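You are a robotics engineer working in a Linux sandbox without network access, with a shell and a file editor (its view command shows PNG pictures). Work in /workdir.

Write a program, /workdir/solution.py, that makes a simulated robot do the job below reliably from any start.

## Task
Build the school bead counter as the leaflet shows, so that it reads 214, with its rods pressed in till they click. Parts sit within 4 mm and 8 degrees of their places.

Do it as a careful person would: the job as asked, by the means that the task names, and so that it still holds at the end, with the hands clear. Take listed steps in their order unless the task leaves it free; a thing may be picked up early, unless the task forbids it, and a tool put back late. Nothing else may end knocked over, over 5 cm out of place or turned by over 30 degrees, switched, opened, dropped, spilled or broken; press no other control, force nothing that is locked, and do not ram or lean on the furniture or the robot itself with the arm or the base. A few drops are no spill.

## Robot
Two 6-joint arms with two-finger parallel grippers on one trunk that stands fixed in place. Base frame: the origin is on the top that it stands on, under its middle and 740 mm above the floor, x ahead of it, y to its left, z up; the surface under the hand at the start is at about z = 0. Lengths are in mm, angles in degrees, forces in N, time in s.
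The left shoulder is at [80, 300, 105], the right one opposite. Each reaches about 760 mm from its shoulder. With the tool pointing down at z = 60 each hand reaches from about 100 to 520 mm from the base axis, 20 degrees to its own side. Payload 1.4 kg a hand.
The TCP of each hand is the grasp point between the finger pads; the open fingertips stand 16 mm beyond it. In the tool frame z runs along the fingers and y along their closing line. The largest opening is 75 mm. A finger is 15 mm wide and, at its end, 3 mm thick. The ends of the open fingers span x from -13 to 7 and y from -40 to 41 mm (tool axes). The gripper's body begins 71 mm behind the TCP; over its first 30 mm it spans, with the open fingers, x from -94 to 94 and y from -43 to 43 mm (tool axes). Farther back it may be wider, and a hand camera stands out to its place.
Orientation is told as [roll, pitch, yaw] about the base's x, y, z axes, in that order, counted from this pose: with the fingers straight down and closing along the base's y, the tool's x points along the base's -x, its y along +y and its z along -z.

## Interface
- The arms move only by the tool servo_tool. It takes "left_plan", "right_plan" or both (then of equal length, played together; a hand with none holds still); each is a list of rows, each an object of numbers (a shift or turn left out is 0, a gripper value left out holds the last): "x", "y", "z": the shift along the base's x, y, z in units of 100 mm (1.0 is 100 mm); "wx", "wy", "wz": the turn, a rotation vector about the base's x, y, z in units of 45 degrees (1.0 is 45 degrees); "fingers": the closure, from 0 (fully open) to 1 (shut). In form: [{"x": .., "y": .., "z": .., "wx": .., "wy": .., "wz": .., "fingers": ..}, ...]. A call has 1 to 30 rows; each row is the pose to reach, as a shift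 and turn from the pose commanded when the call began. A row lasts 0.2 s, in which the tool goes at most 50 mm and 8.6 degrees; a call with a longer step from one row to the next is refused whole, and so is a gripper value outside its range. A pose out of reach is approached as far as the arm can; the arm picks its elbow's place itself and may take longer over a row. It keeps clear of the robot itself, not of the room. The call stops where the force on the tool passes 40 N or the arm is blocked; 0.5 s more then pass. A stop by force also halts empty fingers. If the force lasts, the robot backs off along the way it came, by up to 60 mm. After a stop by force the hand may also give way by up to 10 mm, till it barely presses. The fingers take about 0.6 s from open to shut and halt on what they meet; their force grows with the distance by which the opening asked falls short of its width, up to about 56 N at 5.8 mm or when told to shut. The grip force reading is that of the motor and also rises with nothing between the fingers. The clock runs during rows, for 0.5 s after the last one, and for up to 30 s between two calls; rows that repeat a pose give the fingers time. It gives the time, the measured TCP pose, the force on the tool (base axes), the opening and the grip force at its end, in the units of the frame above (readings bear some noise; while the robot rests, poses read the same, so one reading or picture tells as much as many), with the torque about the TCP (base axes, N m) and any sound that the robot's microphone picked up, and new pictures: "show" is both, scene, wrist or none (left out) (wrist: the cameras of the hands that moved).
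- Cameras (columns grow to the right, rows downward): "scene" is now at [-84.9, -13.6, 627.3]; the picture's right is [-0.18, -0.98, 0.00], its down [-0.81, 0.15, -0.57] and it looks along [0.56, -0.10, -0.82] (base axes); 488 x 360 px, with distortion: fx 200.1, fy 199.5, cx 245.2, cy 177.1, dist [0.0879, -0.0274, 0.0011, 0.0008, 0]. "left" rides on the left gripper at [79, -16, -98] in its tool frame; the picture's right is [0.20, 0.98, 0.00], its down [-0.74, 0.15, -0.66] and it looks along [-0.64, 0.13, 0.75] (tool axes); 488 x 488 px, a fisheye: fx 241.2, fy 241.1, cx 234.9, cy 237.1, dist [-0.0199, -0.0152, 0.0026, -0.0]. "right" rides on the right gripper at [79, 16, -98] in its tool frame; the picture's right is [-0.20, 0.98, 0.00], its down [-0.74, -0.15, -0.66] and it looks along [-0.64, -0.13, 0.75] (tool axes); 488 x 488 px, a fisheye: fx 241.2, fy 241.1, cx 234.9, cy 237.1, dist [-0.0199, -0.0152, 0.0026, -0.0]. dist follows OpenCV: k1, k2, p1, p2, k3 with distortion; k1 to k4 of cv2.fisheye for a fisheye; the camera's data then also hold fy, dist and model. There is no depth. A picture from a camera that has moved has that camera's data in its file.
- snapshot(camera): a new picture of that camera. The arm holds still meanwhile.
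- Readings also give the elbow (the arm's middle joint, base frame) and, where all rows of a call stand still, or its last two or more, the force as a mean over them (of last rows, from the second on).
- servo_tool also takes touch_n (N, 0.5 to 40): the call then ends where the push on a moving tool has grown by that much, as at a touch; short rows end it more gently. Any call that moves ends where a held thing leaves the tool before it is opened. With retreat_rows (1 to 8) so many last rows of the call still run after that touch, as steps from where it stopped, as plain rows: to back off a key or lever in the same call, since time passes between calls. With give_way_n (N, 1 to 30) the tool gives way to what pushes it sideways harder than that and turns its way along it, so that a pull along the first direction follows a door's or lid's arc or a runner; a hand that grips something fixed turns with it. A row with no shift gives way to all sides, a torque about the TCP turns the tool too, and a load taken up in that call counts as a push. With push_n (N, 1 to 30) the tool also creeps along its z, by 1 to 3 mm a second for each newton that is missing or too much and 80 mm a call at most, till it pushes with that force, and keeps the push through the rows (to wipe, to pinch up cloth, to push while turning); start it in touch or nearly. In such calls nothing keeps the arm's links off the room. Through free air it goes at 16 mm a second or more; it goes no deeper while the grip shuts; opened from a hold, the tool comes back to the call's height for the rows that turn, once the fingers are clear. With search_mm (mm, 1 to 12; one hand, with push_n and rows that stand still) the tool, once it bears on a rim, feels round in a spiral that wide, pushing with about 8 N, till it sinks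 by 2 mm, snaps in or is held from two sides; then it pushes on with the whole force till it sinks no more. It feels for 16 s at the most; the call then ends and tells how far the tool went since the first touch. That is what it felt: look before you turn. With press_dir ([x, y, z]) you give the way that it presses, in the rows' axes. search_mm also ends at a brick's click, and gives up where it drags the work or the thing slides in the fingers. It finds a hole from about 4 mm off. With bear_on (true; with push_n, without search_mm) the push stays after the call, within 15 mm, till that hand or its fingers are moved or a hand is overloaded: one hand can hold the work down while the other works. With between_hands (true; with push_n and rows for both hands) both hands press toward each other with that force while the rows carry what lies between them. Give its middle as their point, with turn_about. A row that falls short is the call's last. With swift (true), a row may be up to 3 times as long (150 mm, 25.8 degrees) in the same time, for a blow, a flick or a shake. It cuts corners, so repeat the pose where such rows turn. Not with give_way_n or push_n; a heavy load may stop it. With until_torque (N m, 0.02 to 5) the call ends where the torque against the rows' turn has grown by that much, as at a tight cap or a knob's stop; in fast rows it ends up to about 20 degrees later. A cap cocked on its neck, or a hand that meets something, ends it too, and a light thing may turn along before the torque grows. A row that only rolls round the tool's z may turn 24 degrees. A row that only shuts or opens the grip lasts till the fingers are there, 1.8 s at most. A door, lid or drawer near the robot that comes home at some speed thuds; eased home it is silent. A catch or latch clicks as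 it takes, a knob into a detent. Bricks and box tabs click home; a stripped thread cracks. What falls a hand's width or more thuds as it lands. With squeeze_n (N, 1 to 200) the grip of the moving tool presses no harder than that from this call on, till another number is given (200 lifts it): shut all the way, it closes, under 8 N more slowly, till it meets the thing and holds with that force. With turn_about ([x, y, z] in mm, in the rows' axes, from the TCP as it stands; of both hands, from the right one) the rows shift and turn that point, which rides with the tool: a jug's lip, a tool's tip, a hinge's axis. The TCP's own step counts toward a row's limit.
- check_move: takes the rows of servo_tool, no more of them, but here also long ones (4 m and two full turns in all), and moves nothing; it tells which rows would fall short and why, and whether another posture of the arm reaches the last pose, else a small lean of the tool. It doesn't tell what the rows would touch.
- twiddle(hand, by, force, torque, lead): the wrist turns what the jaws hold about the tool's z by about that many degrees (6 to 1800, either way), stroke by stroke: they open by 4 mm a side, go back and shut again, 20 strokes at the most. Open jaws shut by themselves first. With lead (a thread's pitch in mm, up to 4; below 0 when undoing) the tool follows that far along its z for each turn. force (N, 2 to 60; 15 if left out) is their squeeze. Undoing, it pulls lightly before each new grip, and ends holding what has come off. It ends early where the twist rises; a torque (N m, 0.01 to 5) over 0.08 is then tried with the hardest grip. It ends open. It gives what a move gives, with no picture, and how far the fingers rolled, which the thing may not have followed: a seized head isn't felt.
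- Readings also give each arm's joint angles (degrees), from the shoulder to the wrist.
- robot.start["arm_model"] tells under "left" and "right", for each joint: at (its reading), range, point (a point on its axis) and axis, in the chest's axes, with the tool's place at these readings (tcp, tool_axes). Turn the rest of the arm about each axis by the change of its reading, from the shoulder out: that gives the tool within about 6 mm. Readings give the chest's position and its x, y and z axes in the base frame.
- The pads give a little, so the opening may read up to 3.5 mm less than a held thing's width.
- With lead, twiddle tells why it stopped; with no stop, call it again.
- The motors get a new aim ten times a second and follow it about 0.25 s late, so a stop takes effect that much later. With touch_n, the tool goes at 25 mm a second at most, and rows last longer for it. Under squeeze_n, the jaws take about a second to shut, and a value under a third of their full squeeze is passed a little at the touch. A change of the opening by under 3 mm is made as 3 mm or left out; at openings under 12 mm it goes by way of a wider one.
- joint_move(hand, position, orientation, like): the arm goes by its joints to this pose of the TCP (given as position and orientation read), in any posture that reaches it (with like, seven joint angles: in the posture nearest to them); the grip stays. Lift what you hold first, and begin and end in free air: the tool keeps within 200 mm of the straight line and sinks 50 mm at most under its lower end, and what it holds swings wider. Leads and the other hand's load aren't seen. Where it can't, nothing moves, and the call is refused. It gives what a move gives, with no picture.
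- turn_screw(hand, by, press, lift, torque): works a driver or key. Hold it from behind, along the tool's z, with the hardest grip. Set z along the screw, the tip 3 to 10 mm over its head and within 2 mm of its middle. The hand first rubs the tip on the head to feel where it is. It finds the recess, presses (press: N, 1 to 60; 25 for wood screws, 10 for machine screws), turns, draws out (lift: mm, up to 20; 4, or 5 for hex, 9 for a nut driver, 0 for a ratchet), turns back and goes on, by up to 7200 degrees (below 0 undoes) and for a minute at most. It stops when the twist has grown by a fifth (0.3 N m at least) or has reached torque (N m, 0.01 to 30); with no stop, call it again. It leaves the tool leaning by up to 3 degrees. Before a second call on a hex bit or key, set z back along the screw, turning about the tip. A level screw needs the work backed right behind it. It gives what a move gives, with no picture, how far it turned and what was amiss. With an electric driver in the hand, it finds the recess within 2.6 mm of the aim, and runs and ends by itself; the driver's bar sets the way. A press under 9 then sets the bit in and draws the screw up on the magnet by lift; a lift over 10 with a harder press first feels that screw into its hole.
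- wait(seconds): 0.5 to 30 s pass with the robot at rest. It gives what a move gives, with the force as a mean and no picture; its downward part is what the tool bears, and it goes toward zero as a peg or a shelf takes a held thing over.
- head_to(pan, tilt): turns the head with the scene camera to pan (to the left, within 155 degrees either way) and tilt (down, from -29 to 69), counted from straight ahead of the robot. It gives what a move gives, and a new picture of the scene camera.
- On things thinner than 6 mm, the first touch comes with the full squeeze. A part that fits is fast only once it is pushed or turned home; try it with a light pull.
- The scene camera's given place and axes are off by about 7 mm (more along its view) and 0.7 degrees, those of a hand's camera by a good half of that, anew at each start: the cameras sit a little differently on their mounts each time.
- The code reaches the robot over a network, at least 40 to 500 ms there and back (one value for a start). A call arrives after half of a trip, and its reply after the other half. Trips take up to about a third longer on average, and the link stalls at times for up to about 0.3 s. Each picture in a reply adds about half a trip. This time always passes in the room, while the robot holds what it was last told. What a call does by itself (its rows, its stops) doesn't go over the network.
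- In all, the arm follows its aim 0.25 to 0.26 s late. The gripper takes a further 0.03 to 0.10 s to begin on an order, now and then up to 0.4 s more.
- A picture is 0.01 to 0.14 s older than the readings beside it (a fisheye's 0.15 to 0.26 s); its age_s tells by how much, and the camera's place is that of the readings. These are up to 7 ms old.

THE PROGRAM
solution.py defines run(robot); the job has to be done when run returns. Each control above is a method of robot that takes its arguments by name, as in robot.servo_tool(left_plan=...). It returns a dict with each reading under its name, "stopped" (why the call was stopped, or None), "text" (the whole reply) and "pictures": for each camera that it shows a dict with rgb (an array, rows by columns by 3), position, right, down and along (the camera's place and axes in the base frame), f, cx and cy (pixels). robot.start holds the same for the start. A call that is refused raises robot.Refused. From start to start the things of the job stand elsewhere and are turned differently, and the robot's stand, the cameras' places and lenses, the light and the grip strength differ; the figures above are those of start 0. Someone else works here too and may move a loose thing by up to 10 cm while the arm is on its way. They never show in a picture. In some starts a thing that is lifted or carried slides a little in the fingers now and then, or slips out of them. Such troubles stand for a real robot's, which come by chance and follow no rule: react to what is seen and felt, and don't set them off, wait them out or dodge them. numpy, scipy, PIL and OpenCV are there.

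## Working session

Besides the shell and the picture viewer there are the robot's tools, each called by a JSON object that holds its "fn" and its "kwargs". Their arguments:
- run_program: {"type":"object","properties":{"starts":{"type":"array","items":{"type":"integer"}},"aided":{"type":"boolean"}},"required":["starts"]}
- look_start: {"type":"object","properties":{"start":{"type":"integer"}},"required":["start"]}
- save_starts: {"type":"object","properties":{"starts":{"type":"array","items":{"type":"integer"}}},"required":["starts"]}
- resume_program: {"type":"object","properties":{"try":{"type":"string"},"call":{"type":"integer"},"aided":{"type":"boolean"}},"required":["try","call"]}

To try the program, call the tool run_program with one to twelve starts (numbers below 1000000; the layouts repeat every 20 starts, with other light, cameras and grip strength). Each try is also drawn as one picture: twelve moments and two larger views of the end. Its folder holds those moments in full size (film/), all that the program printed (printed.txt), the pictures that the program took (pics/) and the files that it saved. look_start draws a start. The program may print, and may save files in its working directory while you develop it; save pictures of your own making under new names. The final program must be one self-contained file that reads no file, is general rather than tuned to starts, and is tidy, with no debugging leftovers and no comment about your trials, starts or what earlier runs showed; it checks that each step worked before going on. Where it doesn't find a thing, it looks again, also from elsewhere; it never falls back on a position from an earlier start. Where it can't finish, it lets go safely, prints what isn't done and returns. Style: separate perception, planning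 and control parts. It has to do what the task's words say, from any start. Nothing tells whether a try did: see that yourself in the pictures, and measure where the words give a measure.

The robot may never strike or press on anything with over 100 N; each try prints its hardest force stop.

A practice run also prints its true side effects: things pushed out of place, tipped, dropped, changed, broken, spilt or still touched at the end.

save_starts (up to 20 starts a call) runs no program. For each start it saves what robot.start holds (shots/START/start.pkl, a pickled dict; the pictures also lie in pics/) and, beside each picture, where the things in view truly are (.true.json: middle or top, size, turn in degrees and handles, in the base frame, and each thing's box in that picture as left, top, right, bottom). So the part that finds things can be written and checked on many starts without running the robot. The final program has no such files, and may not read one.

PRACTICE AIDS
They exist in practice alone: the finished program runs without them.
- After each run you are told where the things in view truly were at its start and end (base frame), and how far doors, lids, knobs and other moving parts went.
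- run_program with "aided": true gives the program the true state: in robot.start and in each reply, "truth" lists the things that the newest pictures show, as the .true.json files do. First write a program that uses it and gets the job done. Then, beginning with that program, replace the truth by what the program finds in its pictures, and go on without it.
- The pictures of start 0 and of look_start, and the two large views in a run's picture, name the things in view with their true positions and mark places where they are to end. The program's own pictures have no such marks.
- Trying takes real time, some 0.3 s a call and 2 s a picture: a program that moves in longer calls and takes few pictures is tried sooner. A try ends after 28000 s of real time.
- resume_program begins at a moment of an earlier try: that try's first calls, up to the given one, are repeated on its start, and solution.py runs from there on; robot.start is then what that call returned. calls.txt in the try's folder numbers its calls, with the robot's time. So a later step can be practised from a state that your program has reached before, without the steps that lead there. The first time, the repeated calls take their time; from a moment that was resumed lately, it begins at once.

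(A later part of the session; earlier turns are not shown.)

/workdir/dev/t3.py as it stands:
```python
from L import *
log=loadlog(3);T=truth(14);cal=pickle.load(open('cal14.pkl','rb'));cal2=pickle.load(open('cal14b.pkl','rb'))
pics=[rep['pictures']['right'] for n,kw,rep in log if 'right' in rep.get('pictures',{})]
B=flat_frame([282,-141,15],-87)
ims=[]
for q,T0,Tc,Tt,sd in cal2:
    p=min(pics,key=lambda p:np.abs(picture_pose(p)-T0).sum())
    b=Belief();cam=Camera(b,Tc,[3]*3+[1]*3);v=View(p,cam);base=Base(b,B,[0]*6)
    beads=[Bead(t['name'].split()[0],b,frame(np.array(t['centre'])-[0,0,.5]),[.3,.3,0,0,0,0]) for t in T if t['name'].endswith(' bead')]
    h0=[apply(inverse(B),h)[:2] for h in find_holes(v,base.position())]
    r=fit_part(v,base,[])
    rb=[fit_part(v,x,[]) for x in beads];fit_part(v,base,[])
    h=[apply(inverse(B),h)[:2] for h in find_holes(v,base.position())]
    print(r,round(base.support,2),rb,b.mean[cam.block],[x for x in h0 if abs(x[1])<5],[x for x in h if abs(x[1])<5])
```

View /workdir/view/a.png

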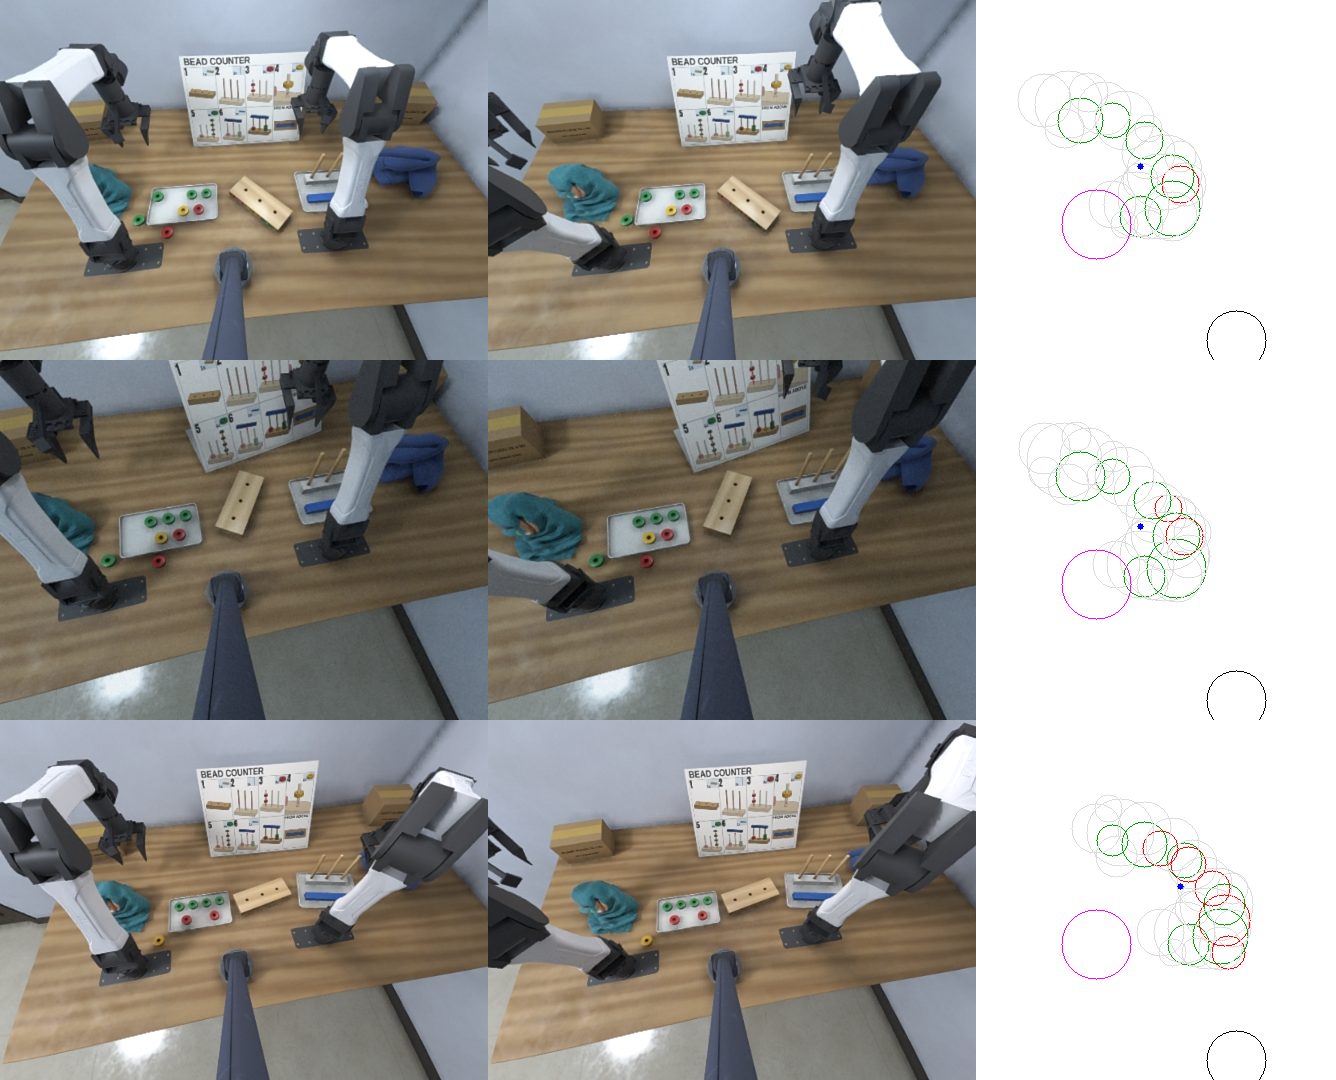

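```bash
cd /workdir; grep -n "heaps\|note_hems\|hems\|find_cloth\|_forget_cloth_on" src/*.py dev/dbg.py dev/rp.py; cat /tmp/t3.py; cat dev/mk.sh
```

```text
src/30_vision.py:465:def find_cloth(view, z, least):
src/35_scene.py:22:        self.heaps, self.hems = [], []
src/35_scene.py:29:        return self.heaps + [solid for part in standing if part not in left_out for solid in part.solids()]
src/35_scene.py:130:        """Finds the base, the beads with their tray, and the heaps of cloth."""
src/35_scene.py:131:        self.heaps = [Solid(frame(point), [0.7 * radius, 0.7 * radius, min(125.0, 2.5 * radius)], True)
src/35_scene.py:132:                      for point, radius in find_cloth(view, 30.0, 25.0)]
src/35_scene.py:139:    def note_hems(self, view):
src/35_scene.py:141:        self.hems = [Solid(frame(point), [radius, radius, 25.0], True) for point, radius in find_cloth(view, 5.0, 17.0)]
src/35_scene.py:143:    def _forget_cloth_on(self, tray):
src/35_scene.py:145:        self.heaps, self.hems = ([disc for disc in discs if not tray.covers(disc.pose[:3, 3], 10.0)]
src/35_scene.py:146:                                 for discs in (self.heaps, self.hems))
src/35_scene.py:185:                self._forget_cloth_on(part)
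src/35_scene.py:311:        alike = self.heaps + self.hems if part is self.rail else []
src/40_planning.py:270:        start, solids = bead.position(), self.scene.obstacles(bead) + self.scene.hems
src/40_planning.py:276:        solids = self.scene.obstacles(part) + self.scene.hems + [self.TABLE]
src/40_planning.py:308:        solids, places = scene.obstacles(part) + scene.hems + self.fixtures, []
src/60_task.py:27:        scene.note_hems(worker.head_view())
dev/dbg.py:116:for _n in 'grasped missed entered released dropped set_down overview first_overview note_hems calibrate anchor observe'.split(): record(_n)
import sys;sys.path.insert(0,'/workdir/dev')
from rp import *
rows=[]
for run in sys.argv[1:]:
    rp=Replay(run);ims=[];plan=np.full((360,360,3),255,np.uint8)
    P=lambda p:(int(180-(p[1]-400)*.8),int(180-(p[0]-260)*.8))
    for name,i,args,r in rp:
        if name in('first_overview','note_hems'):
            v=rp.view;im=np.ascontiguousarray(rp.picture(i,'scene')['rgb'][...,::-1]);ims.append(im)
            for p,rad in find_cloth(v,30.,25.): cv2.circle(plan,P(p),int(.7*rad*.8),(0,0,255) if name[0]=='f' else (0,160,0))
        if name=='note_hems':
            for s in rp.sc.hems: cv2.circle(plan,P(s.pose[:3,3]),int(s.half[0]*.8),(220,220,220))
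            break
    T=rp.L[0][2]['truth'];T=T.get('things',T) if isinstance(T,dict) else T
    for t in T:
        if 't-shirt' in t['name']:
            print({k:v for k,v in t.items() if k in('centre','size','turn','foot_top_z')});cv2.circle(plan,P(t['centre']),3,(255,0,0),-1)
    cv2.circle(plan,P((60,300)),30,(0,0,0));cv2.circle(plan,P((204,474)),35,(255,0,255))
    rows.append(np.hstack([ims[0],ims[-1],plan]))
cv2.imwrite('/workdir/view/a.png',np.vstack(rows))
#!/bin/bash
cd /workdir
case "$1" in final) cat src/*.py > solution.py;; "") cat src/*.py dev/dbg.py > solution.py;; *) cat src/*.py dev/dbg.py dev/$1.py > solution.py;; esac
python3 -m py_compile solution.py; wc -l solution.py
```

```bash
cd /workdir; cat src/35_scene.py
```

```text
class Scene:
    """Keeps track of the parts: fits them anew in each view, and searches for those that aren't in their place."""
    DRIFT = np.array([0.3, 0.3, 0.0, 0.0, 0.0, 0.15])
    NUDGE = np.array([6.0, 6.0, 0.0, 0.0, 0.0, 3.0])
    ANYWHERE = np.array([40.0, 40.0, 0.0, 0.0, 0.0, 8.0])
    PROPPED = np.array([4.0, 4.0, 4.0, 6.0, 7.0, 0.0])
    SWAY = np.array([0.0, 0.0, 0.0, 0.08, 0.08, 0.0])
    HOLE_SHADE = (8.0, 8.0, 0.5)
    SIGHT = 480.0
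    GIVE = 0.8

    def __init__(self, belief):
        self.belief = belief
        self.table, self.base, self.rail = Body(belief), Base(belief), Rail(belief)
        self.bead_tray, self.rod_tray = Tray(belief, "bead tray", 215, 130), Tray(belief, "rod tray", 210, 155)
        self.holder = Holder(belief, self.rod_tray)
        self.rods = [Rod(belief, self.holder) for _ in range(3)]
        self.beads = [Bead(belief, colour) for colour, count in COLUMNS for _ in range(count)]
        self.parts = [self.base, self.bead_tray, self.rod_tray, self.holder, self.rail] + self.rods + self.beads
        self.heaps, self.hems = [], []

    # ---- What is known

    def obstacles(self, *left_out):
        """The solids of all that stands on the table."""
        standing = [part for part in self.parts if part.known and not part.is_held()]
        return self.heaps + [solid for part in standing if part not in left_out for solid in part.solids()]

    def screens(self, part):
        """The solids that may hide a part, and those against which its edges can't be told."""
        others = [other for other in self.parts if other is not part and other.known and not other.root().lost]
        alike = [other for other in others if isinstance(other, Bead) and other.colour == part.colour]
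        solids, blends = ([solid for other in group for solid in other.solids()] for group in (others, alike))
        if isinstance(part, Rod) and part.is_held():
            blends = [Solid(host.pose() @ frame(host.mouth(hole)), self.HOLE_SHADE, True)
                      for host in (self.base, self.holder) for hole in range(3)]
        return solids, blends

    def floor(self, point):
        """The height at which a small thing rests at this point."""
        for part, height in ((self.base, 2 * Base.half[2]), (self.bead_tray, Tray.FLOOR), (self.rod_tray, Tray.FLOOR)):
            if part.known and part.covers(point):
                return height
        return 0.0

    def loose_beads(self, colour):
        return [bead for bead in self.beads if bead.colour == colour and bead.parent is not self.base]

    # ---- What the hands have done and felt

    @staticmethod
    def _free(part):
        if part.is_held():
            part.parent.load = None
        elif part.parent is not None:
            part.parent.detach(part)

    def grasped(self, arm, part):
        """The arm has shut its fingers on the part, which lines the part up with the pads."""
        local = inverse(arm.pose()) @ part.pose()
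        point = np.clip(inverse(local)[:3, 3], -part.spine, part.spine)
        up = unit(local[:3, 2] * [1, 0, 1])
        across = EY if part.is_round else EY * np.sign(local[1, 1])
        axes = np.column_stack([np.cross(across, up), across, up])
        sigma = part.HELD_SIGMA + part.fell * np.array([0.0, 0.0, 0.0, 0.0, 1.5, 0.0])
        self._free(part)
        part.place(frame(apply(local, point) * [1, 0, 1] - axes @ point, axes), sigma, arm, point)
        arm.load, part.fell = part, False

    def _felt(self, part, seat, axes, expected):
        """The held part lies at this distance from its seat along each of the axes."""
        miss = expected - axes @ (part.underside() + part.half[2] * EZ - seat.pose()[:3, 3])
        jacobian = axes @ motions(part.twists() - seat.body.twists(), part.underside())
        self.belief.correct(self.belief.save(), jacobian, miss, np.full(len(axes), 0.7 ** -2))

    def _swayed(self, seat):
        """The rods have some play in their holes: those that were touched may lean anew."""
        for rod in seat.rods():
            rod.place(rod.origin, rod.SEATED_SIGMA, self.base, rod.pivot)

    def missed(self, part, seat):
        """The held part bears on the rim of its seat."""
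        self._felt(part, seat, EZ[None], -self.GIVE)
        self._swayed(seat)

    def entered(self, part, seat):
        self._felt(part, seat, np.array([EX, EY]), 0.0)

    def released(self, arm, seat):
        """The arm has let go of its part at a seat."""
        part = arm.load
        if seat.body is self.table:
            self.set_down(part, part.position())
            part.lost = part.fell = bool(part.roll)
            return
        host = self.base if isinstance(seat.body, Rod) else seat.body
        self._free(part)
        self._swayed(seat)
        host.attach(part, seat.hole)
        host.root().loosen(self.NUDGE / 4)

    def _resting_pose(self, part, point, heading):
        floor = self.floor(point) if isinstance(part, (Bead, Rod, Rail)) else 0.0
        return flat_frame([*point[:2], floor + abs(apply(part.LYING, part.half)[2])], heading) @ part.LYING

    def set_down(self, part, point):
        """The part is neither held nor in the counter, but rests at about this point."""
        self._free(part)
        part.place(self._resting_pose(part, point, part.heading()), np.zeros(6))
        part.stir(self.NUDGE / 3)

    def dropped(self, part):
        """The part has gone from where it was, and may lie in any way."""
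        part.fell_from = part.underside()
        self.set_down(part, part.position())
        part.lost = part.fell = True

    # ---- Pictures of the head's camera

    def overview(self, view):
        """Takes rough places for the lost parts from a view of the whole table."""
        self._search_beads(view, WORK_LOW, WORK_HIGH)
        for part in (self.base, self.bead_tray, self.rod_tray, self.rail):
            if part.lost and part.parent is None:
                self._search(view, part, WORK_LOW, WORK_HIGH)

    def first_overview(self, view):
        """Finds the base, the beads with their tray, and the heaps of cloth."""
        self.heaps = [Solid(frame(point), [0.7 * radius, 0.7 * radius, min(125.0, 2.5 * radius)], True)
                      for point, radius in find_cloth(view, 30.0, 25.0)]
        self._search(view, self.base, WORK_LOW, WORK_HIGH)
        spots = [point for colour, count in COLUMNS for point in find_beads(view, colour)[:count]]
        if spots:
            self._search(view, self.bead_tray, *self._region(np.median(spots, 0)))
        self._search_beads(view, WORK_LOW, WORK_HIGH)

    def note_hems(self, view):
        """Notes how far the cloth spreads over the table."""
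        self.hems = [Solid(frame(point), [radius, radius, 25.0], True) for point, radius in find_cloth(view, 5.0, 17.0)]

    def _forget_cloth_on(self, tray):
        """From afar the blue rail in its tray can pass for a patch of cloth."""
        self.heaps, self.hems = ([disc for disc in discs if not tray.covers(disc.pose[:3, 3], 10.0)]
                                 for discs in (self.heaps, self.hems))

    # ---- Pictures of the hands' cameras

    def calibrate(self, view):
        """Lines up a hand's camera with the holes and beads; returns whether enough of them matched."""
        marks = [(bead.colour, bead, np.zeros(3)) for bead in self.beads if not bead.lost]
        spots = [(colour, view.project(point)) for colour, _ in COLUMNS for point in find_beads(view, colour)]
        if not self.base.lost:
            marks += [("hole", self.base, self.base.mouth(hole) - 1.4 * EZ) for hole in range(3)]
            spots += [("hole", view.project(point)) for point in find_holes(view, self.base.position())]
        return len(marks) > 2 and match_marks(view, marks, spots) > 2

    def anchor(self, arm):
        """Ties the frame of all poses to an arm: pictures can't tell a shift or turn of everything together."""
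        self.belief.freeze(np.r_[arm.shift[:2], arm.offset[0]])

    def observe(self, view, wanted=(), around=None):
        """Fits the parts in sight and searches for lost ones, around a point or their last place.

        Returns the parts that the view confirms.
        """
        confirmed, load, roots = [], view.camera.parent.load, [part.root() for part in wanted]
        if load:
            self._track_held(view, load)
        for rod in filter(None, self.base.rods):
            rod.loosen(self.SWAY)
        for part in self.parts:
            if part.parent is not None:
                continue
            in_sight = part in roots or np.linalg.norm(part.position() - view.eye()) < self.SIGHT
            found = self._track(view, part) if in_sight and part.known and not (part.fell and part.lost) else None
            if found is not None:
                part.lost = not found
            sought = part in roots or (found == [] and part in (self.base, self.rod_tray, self.bead_tray))
            if part.lost and sought:
                found = self._search(view, part, *self._region(part.position() if around is None else around))
            confirmed += found or []
            if found and part is self.rod_tray and not self.holder.known:
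                self._forget_cloth_on(part)
                confirmed += self._find_holder(view)
        confirmed += self._search_beads(view, *self._region(view.eye(), self.SIGHT))
        if self.rail in confirmed and self.rail.fell and self.rail.parent is None:
            self.rail.roll = read_sockets(view, self.rail, self.screens(self.rail)[0])
        if self.base in confirmed and not any(self.base.stacks):
            self.base.sense = np.clip(self.base.sense + read_labels(view, self.base, self.screens(self.base)[0]), -9, 9)
        return confirmed

    def _fit(self, view, part):
        """Fits a part with what it carries; returns those whose outlines lie on edges, or None if little shows."""
        carried = [other for other in self.parts if other.known and other is not part and other.root() is part]
        supports = fit_parts(view, [part] + carried, self.screens)
        if not supports:
            return None
        found = [other for other, support in supports.items() if support >= other.least_support]
        return found if part in found else []

    def _track(self, view, part):
        """Fits a part as lying where it lay, or else as having been nudged."""
        arm, position = view.camera.parent, part.position()
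        if not part.fell and abs(self._resting_pose(part, position, 0.0)[2, 3] - position[2]) > 1:
            self.set_down(part, position)
        for sigma, slack in ((self.DRIFT, 0.0), (self.NUDGE + part.fell * self.PROPPED / 2, 3.0)):
            saved = self.belief.save()
            part.stir(sigma)
            self.belief.loosen(arm.slack, slack * arm.SLACK_SIGMA)
            found = self._fit(view, part)
            if found:
                return found
            self.belief.restore(saved)
            if found is None:
                break
        return found

    def _track_held(self, view, part):
        """Fits a held part as it last sat, or else as having slid and turned between the pads."""
        def support():
            supports = fit_parts(view, [part, *part.features], lambda shape: self.screens(part))
            return min((supports[shape] for shape in part.features or [part] if shape in supports), default=0.0)

        part.loosen(0.3 * part.HELD_SIGMA)
        saved = self.belief.save()
        steady = support()
        if steady + part.slide_gain < 0.95:
            fitted = self.belief.save()
            self.belief.restore(saved)
            part.loosen(part.SLIDE_SIGMA)
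            if support() <= max(steady + part.slide_gain, 0.6):
                self.belief.restore(fitted)

    # ---- Searching

    @staticmethod
    def _region(middle, reach=140.0):
        return (np.clip(middle[:2] - reach, WORK_LOW, WORK_HIGH - 50),
                np.clip(middle[:2] + reach, WORK_LOW + 50, WORK_HIGH))

    def _lay(self, view, part, spots, roll=0, slope=0):
        """Guesses that a part rests in this posture with its marks in line with the spots."""
        if part.known and (spots[-1] - spots[0]) @ part.way_round(spots.mean(0)) < 0:
            spots = spots[::-1]
        part.roll = roll
        pose = self._resting_pose(part, spots.mean(0), bearing(spots[-1] - spots[0]))
        low_end = part.marks()[0 if slope > 0 else -1]
        propped = pose @ frame(low_end, rotation(-slope * EY)) @ frame(-low_end)
        part.place(propped, bool(slope) * self.PROPPED, pivot=low_end)
        part.stir(self.ANYWHERE)
        pin(view, part, spots)

    @contextlib.contextmanager
    def _supposing(self, part, guess):
        """Follows a guess at a lost part's place, and takes it back unless the part has stopped being lost."""
        saved, earlier = self.belief.save(), dict(vars(part))
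        guess()
        part.lost = True
        yield
        if part.lost:
            self._free(part)
            self.belief.restore(saved)
            vars(part).update(earlier)

    def _adopt(self, view, part, guess):
        """Keeps a guess if the view confirms it, and returns what it confirms. The head's camera gives mere hints."""
        with self._supposing(part, guess):
            part.lost = False
            found = [part] if view.fingers is None else self._fit(view, part)
            part.lost = not found
        part.known |= bool(found)
        part.lost |= part.fell and view.fingers is None
        return found

    def _best_guess(self, view, part, guesses):
        """The one of these guesses at a fallen part, each with its handicap, that the view supports well, as a list."""
        best, best_support = [], part.least_support
        for guess, handicap in guesses:
            with self._supposing(part, guess):
                support = fit_parts(view, [part], self.screens).get(part, 0.0) - handicap
                support -= 0.015 * max(0.0, np.abs(part.pose()[2, :3]) @ part.half - part.position()[2])
            if support > best_support:
                best, best_support = [guess], support
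        return best

    def _try_places(self, view, part, places):
        """Tries a lost part at these sets of spots, a fallen one also in each posture and in the holes that it fits."""
        guesses = [functools.partial(self._lay, view, part, spots) for spots in places]
        if part.fell and view.fingers is not None:
            seated = [(functools.partial(host.attach, part, hole, *perch), 0.12) for host in (self.holder, self.base)
                      if host.known for hole in host.holes_for(part) for perch in host.perches_for(part, hole)]
            lying = [(functools.partial(guess, roll, slope), handicap)
                     for guess in guesses for roll, slope, handicap in part.POSTURES]
            guesses = self._best_guess(view, part, seated + lying)
        return next(filter(None, (self._adopt(view, part, guess) for guess in guesses)), [])

    def _search(self, view, part, low, high):
        """Searches a region for the base, a tray, the rail or a rod; returns what is found."""
        if isinstance(part, Bead):
            return self._try_places(view, part, [])
        if isinstance(part, Rod):
            wooden = [other for other in [self.base] + self.rods if not other.lost]
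            return self._try_places(view, part, find_rods(view, low, high, [other.solids()[0] for other in wooden]))
        others = [other for other in (self.base, self.bead_tray, self.rod_tray) if other is not part and not other.lost]
        top = 2 * part.half[2] + (Tray.FLOOR if part is self.rail else 0.0)
        rectangles = find_rectangles(view, part.half, top, part.colour or "wood", low, high, 3.0)[:3]
        places = [point + np.outer([-1, 1], part.half[0] * direction(heading)) for score, point, heading in rectangles
                  if score > 0.25 and (part is self.rail or not any(other.covers(point, 30) for other in others))]
        alike = self.heaps + self.hems if part is self.rail else []
        bare = [spots for spots in places if all(cloth.distance(np.linspace(*spots, 9)).min() > 0 for cloth in alike)]
        return self._try_places(view, part, bare)

    def _search_beads(self, view, low, high):
        """Gives each lost bead a place of its colour that no other bead has; returns those beads."""
        found = []
        for colour, _ in COLUMNS:
            lost = [bead for bead in self.loose_beads(colour) if bead.lost and bead.parent is None]
            taken = [solid for part in self.beads + [self.base] if not part.lost for solid in part.solids()]
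            for point in find_beads(view, colour, low, high, taken) if lost else []:
                bead = min(lost, key=lambda bead: np.linalg.norm(bead.position() - point), default=None)
                if bead and self._try_places(view, bead, [point[None]]):
                    lost.remove(bead)
                    found.append(bead)
        return found

    def _find_holder(self, view):
        """Finds on which side of their tray the rods stand; returns them with their holder."""
        def fit(side):
            self.rod_tray.loosen(self.NUDGE)
            self.holder.place(frame([0, side * Holder.OFF_MIDDLE, Tray.FLOOR + Holder.half[2] - self.rod_tray.half[2]]),
                              [0.3, 0.3, 0.3, 0.0, 0.0, 0.1], self.rod_tray)
            for hole, rod in enumerate(self.rods):
                self.holder.attach(rod, hole)
            return fit_parts(view, [self.holder, self.rod_tray] + self.rods, self.screens).get(self.holder, 0.0)

        saved, supports = self.belief.save(), {}
        for side in (1, -1):
            supports[side] = fit(side)
            self.belief.restore(saved)
        side = max(supports, key=supports.get)
        if supports[side] < max(0.7, supports[-side] + 0.15):
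            return []
        fit(side)
        for part in [self.holder] + self.rods:
            part.known, part.lost = True, False
        return [self.holder] + self.rods
```

```bash
cd /workdir; cat src/60_task.py; sed -n 455,490p src/30_vision.py; cat dev/ed.py
```

```text
class Assembly:
    """The steps of the leaflet."""
    ATTEMPTS = 8

    def __init__(self, robot):
        self.robot, self.worker = robot, Worker(robot)
        self.scene, self.base = self.worker.scene, self.worker.scene.base

    def survey(self):
        """Finds the base and the beads, and calibrates both arms on them."""
        worker, scene = self.worker, self.scene
        right, left = worker.hands
        scene.first_overview(View(self.robot.start["pictures"]["scene"], worker.head))
        if self.base.lost or sum(not bead.lost for bead in scene.beads) < 3:
            worker.park(left)
            worker.park(right)
            scene.first_overview(worker.head_view())
        beads = [bead.position() for bead in scene.beads if not bead.lost]
        if self.base.lost or not beads:
            raise Setback("the base and the beads aren't to be seen")
        worker.rise(right)
        worker.busy = left
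        worker.calibrate(left, np.mean(beads, 0))
        worker.park(left)
        scene.note_hems(worker.head_view())
        worker.calibrate(right, self.base.position())
        scene.anchor(right.arm)

    def read_labels(self):
        """Looks at the base's long sides till it is clear which rod counts the hundreds."""
        base = self.base
        for side in (1, -1, 1, -1):
            self.worker.need(base)
            if abs(base.sense) < 3:
                self.worker.inspect(base, apply(base.pose(), side * base.half[1] * EY), side * base.pose()[:3, 1])
        if abs(base.sense) < 2:
            raise Setback("the labels on the base can't be read")

    def _start_rod(self, seat):
        """Has a hand hold a rod that is started in the seat; returns its stance."""
        worker, scene, base = self.worker, self.scene, self.base
        if base.rods[seat.hole]:
            return worker.regrip(base.rods[seat.hole], seat)
        worker.need(scene.rod_tray)
        if not (scene.holder.known or worker.inspect(scene.holder, scene.rod_tray.position())):
            raise Setback("the rods aren't to be seen")
        stance = worker.bring([rod for rod in scene.rods if rod not in base.rods], seat)
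        worker.mate(worker.busy, stance)
        return stance

    def fit_rod(self, hole):
        worker, base = self.worker, self.base
        worker.need(base)
        if not worker.heard("snap"):
            stance = self._start_rod(Seat(base, frame(base.mouth(hole) + Rod.half[2] * EZ), base.HOLE_DEPTH, hole))
            worker.press(worker.busy, stance)
            worker.let_go(worker.busy, stance.seat)
            if not worker.heard("snap"):
                self.scene.dropped(stance.part)
                raise Setback("the rod hasn't clicked")
        worker.look(worker.busy, base)

    def _check_seated(self, part, hole):
        """Makes sure that a part shows in the counter, or else that it lies nowhere else."""
        if not self.worker.confirm(part):
            self.scene.dropped(part)
            if not self.worker.locate(part):
                self.base.attach(part, hole)
            if part.parent is not self.base:
                raise Setback(f"the {part.name} has fallen off")

    def thread_bead(self, column, level):
        worker, base = self.worker, self.base
        worker.need(base)
        hole = base.hole_of(column)
        seat, stack = Seat(base.rods[hole], frame((Rod.half[2] + Bead.half[2]) * EZ), 40.0, hole), base.stacks[hole]
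        if len(stack) == level or seat.gap(stack[-1]) > -seat.depth:
            stance = worker.bring(stack[level:] or self.scene.loose_beads(COLUMNS[column][0]), seat)
            worker.mate(worker.busy, stance)
            worker.busy.push(stance.pose(-worker.planner.free_depth(stance, 70.0)), 10.0)
            worker.let_go(worker.busy, seat)
        self._check_seated(base.stacks[hole][-1], hole)
        if seat.gap(base.stacks[hole][-1]) > -seat.depth:
            raise Setback("the bead has stuck at the top of its rod")

    def _rail_sits(self):
        """Whether both ends of the rail are down on the rods; in doubt it is looked at from other sides."""
        rail, base = self.scene.rail, self.base
        for _ in range(3 * (rail.parent is base)):
            ends = apply(rail.local_pose(), [base.PITCH * EX, -base.PITCH * EX])
            if ends[:, 2].max() < base.place_for(rail)[2] + 3.5:
                return True
            self.worker.inspect(rail, rail.position())
        return False

    def fit_rail(self):
        worker, rail, seat = self.worker, self.scene.rail, RailSeat(self.base)
        worker.need(self.base)
        if not self._rail_sits():
            stance = worker.bring([rail], seat)
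            worker.mate(worker.busy, stance)
            worker.busy.push(stance.pose(-seat.depth), 4.0, 6.0)
            worker.let_go(worker.busy, seat)
        self._check_seated(rail, seat.hole)
        if not self._rail_sits():
            raise Setback("the rail doesn't sit on all three rods")

    def steps(self):
        """Yields each step's name and action, in the leaflet's order; an action that is run again does what is left."""
        yield "finding the parts", self.survey
        yield "reading the labels", self.read_labels
        for hole in sorted(range(3), key=lambda hole: -apply(self.base.pose(), self.base.mouth(hole))[1]):
            yield "pressing in a rod", functools.partial(self.fit_rod, hole)
        for column, (colour, count) in enumerate(COLUMNS):
            for level in range(count):
                yield f"threading a {colour} bead", functools.partial(self.thread_bead, column, level)
        yield "setting the rail on", self.fit_rail

    def attempt(self, name, action):
        """Tries a step till it works, each third time with a new grip on its part; returns whether it did."""
        for hand in self.worker.hands:
            hand.sounds = ""
        for count in range(self.ATTEMPTS):
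            try:
                if count:
                    self.worker.recover()
                if count and count % 3 == 0:
                    self.worker.unload(self.worker.busy)
                action()
                return True
            except (Setback, self.robot.Refused) as setback:
                print(f"{name}: {setback}")
        return False

    def clear_hands(self):
        """Puts down what is still held, and parks both hands."""
        worker = self.worker
        if worker.mated:
            worker.let_go(worker.busy, worker.mated)
        worker.busy.relax()
        for hand in sorted(worker.hands, key=lambda hand: hand is not worker.busy):
            worker.unload(hand)
            worker.park(hand)


def run(robot):
    assembly = Assembly(robot)
    for name, action in assembly.steps():
        if not assembly.attempt(name, action):
            print(f"Not done: {name}, and the steps after it.")
            break
    else:
        print("The bead counter is built and reads 214.")
    if not assembly.attempt("clearing the hands", assembly.clear_hands):
        print("Not done: clearing the hands.")
        if len(points) < len(patch) / 2 or height < 6:
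            return 0.0
        colours = np.log(view.sample(view.image, view.project(points)) + 0.03)
        redness.append(np.median(colours[:, 0] - colours[:, 1]))
    contrast = redness[0] - redness[1]
    if abs(contrast) > 0.5 and np.sign(contrast) == -side:
        return -3.0 * side
    return side * (2.0 if height > 9 else 1.0) if abs(contrast) < 0.15 else 0.0


def find_cloth(view, z, least):
    """Discs, as (middle on the table, radius of at least least), that cover the cloth if it lies at height z."""
    plan = Plan(view, WORK_LOW - [0, 200], WORK_HIGH + [50, 150], z, 5.0)
    disc = cv2.getStructuringElement(cv2.MORPH_ELLIPSE, (2 * int(least / plan.step) + 3,) * 2)
    cloth = cv2.morphologyEx((plan.of("cloth") > 0.5).astype(np.uint8), cv2.MORPH_OPEN, disc)
    depth = cv2.distanceTransform(cloth, cv2.DIST_L2, 3) * plan.step
    return [(point * [1, 1, 0], depth[np.all(plan.points == point, -1)][0])
            for point in plan.peaks(depth, least, 1.6 * least)]
def sub(f,a,b,n=1):
    s=open(f).read();assert s.count(a)==n,(f,a,s.count(a));open(f,'w').write(s.replace(a,b))
def cut(f,a,b,new):
    s=open(f).read();assert s.count(a)==1,(f,a,s.count(a));i=s.index(a);j=s.index(b,i);open(f,'w').write(s[:i]+new+s[j:])
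G,P,V,S,PL,C,T=['/workdir/src/%s.py'%n for n in('10_geometry','20_parts','30_vision','35_scene','40_planning','50_control','60_task')]
```

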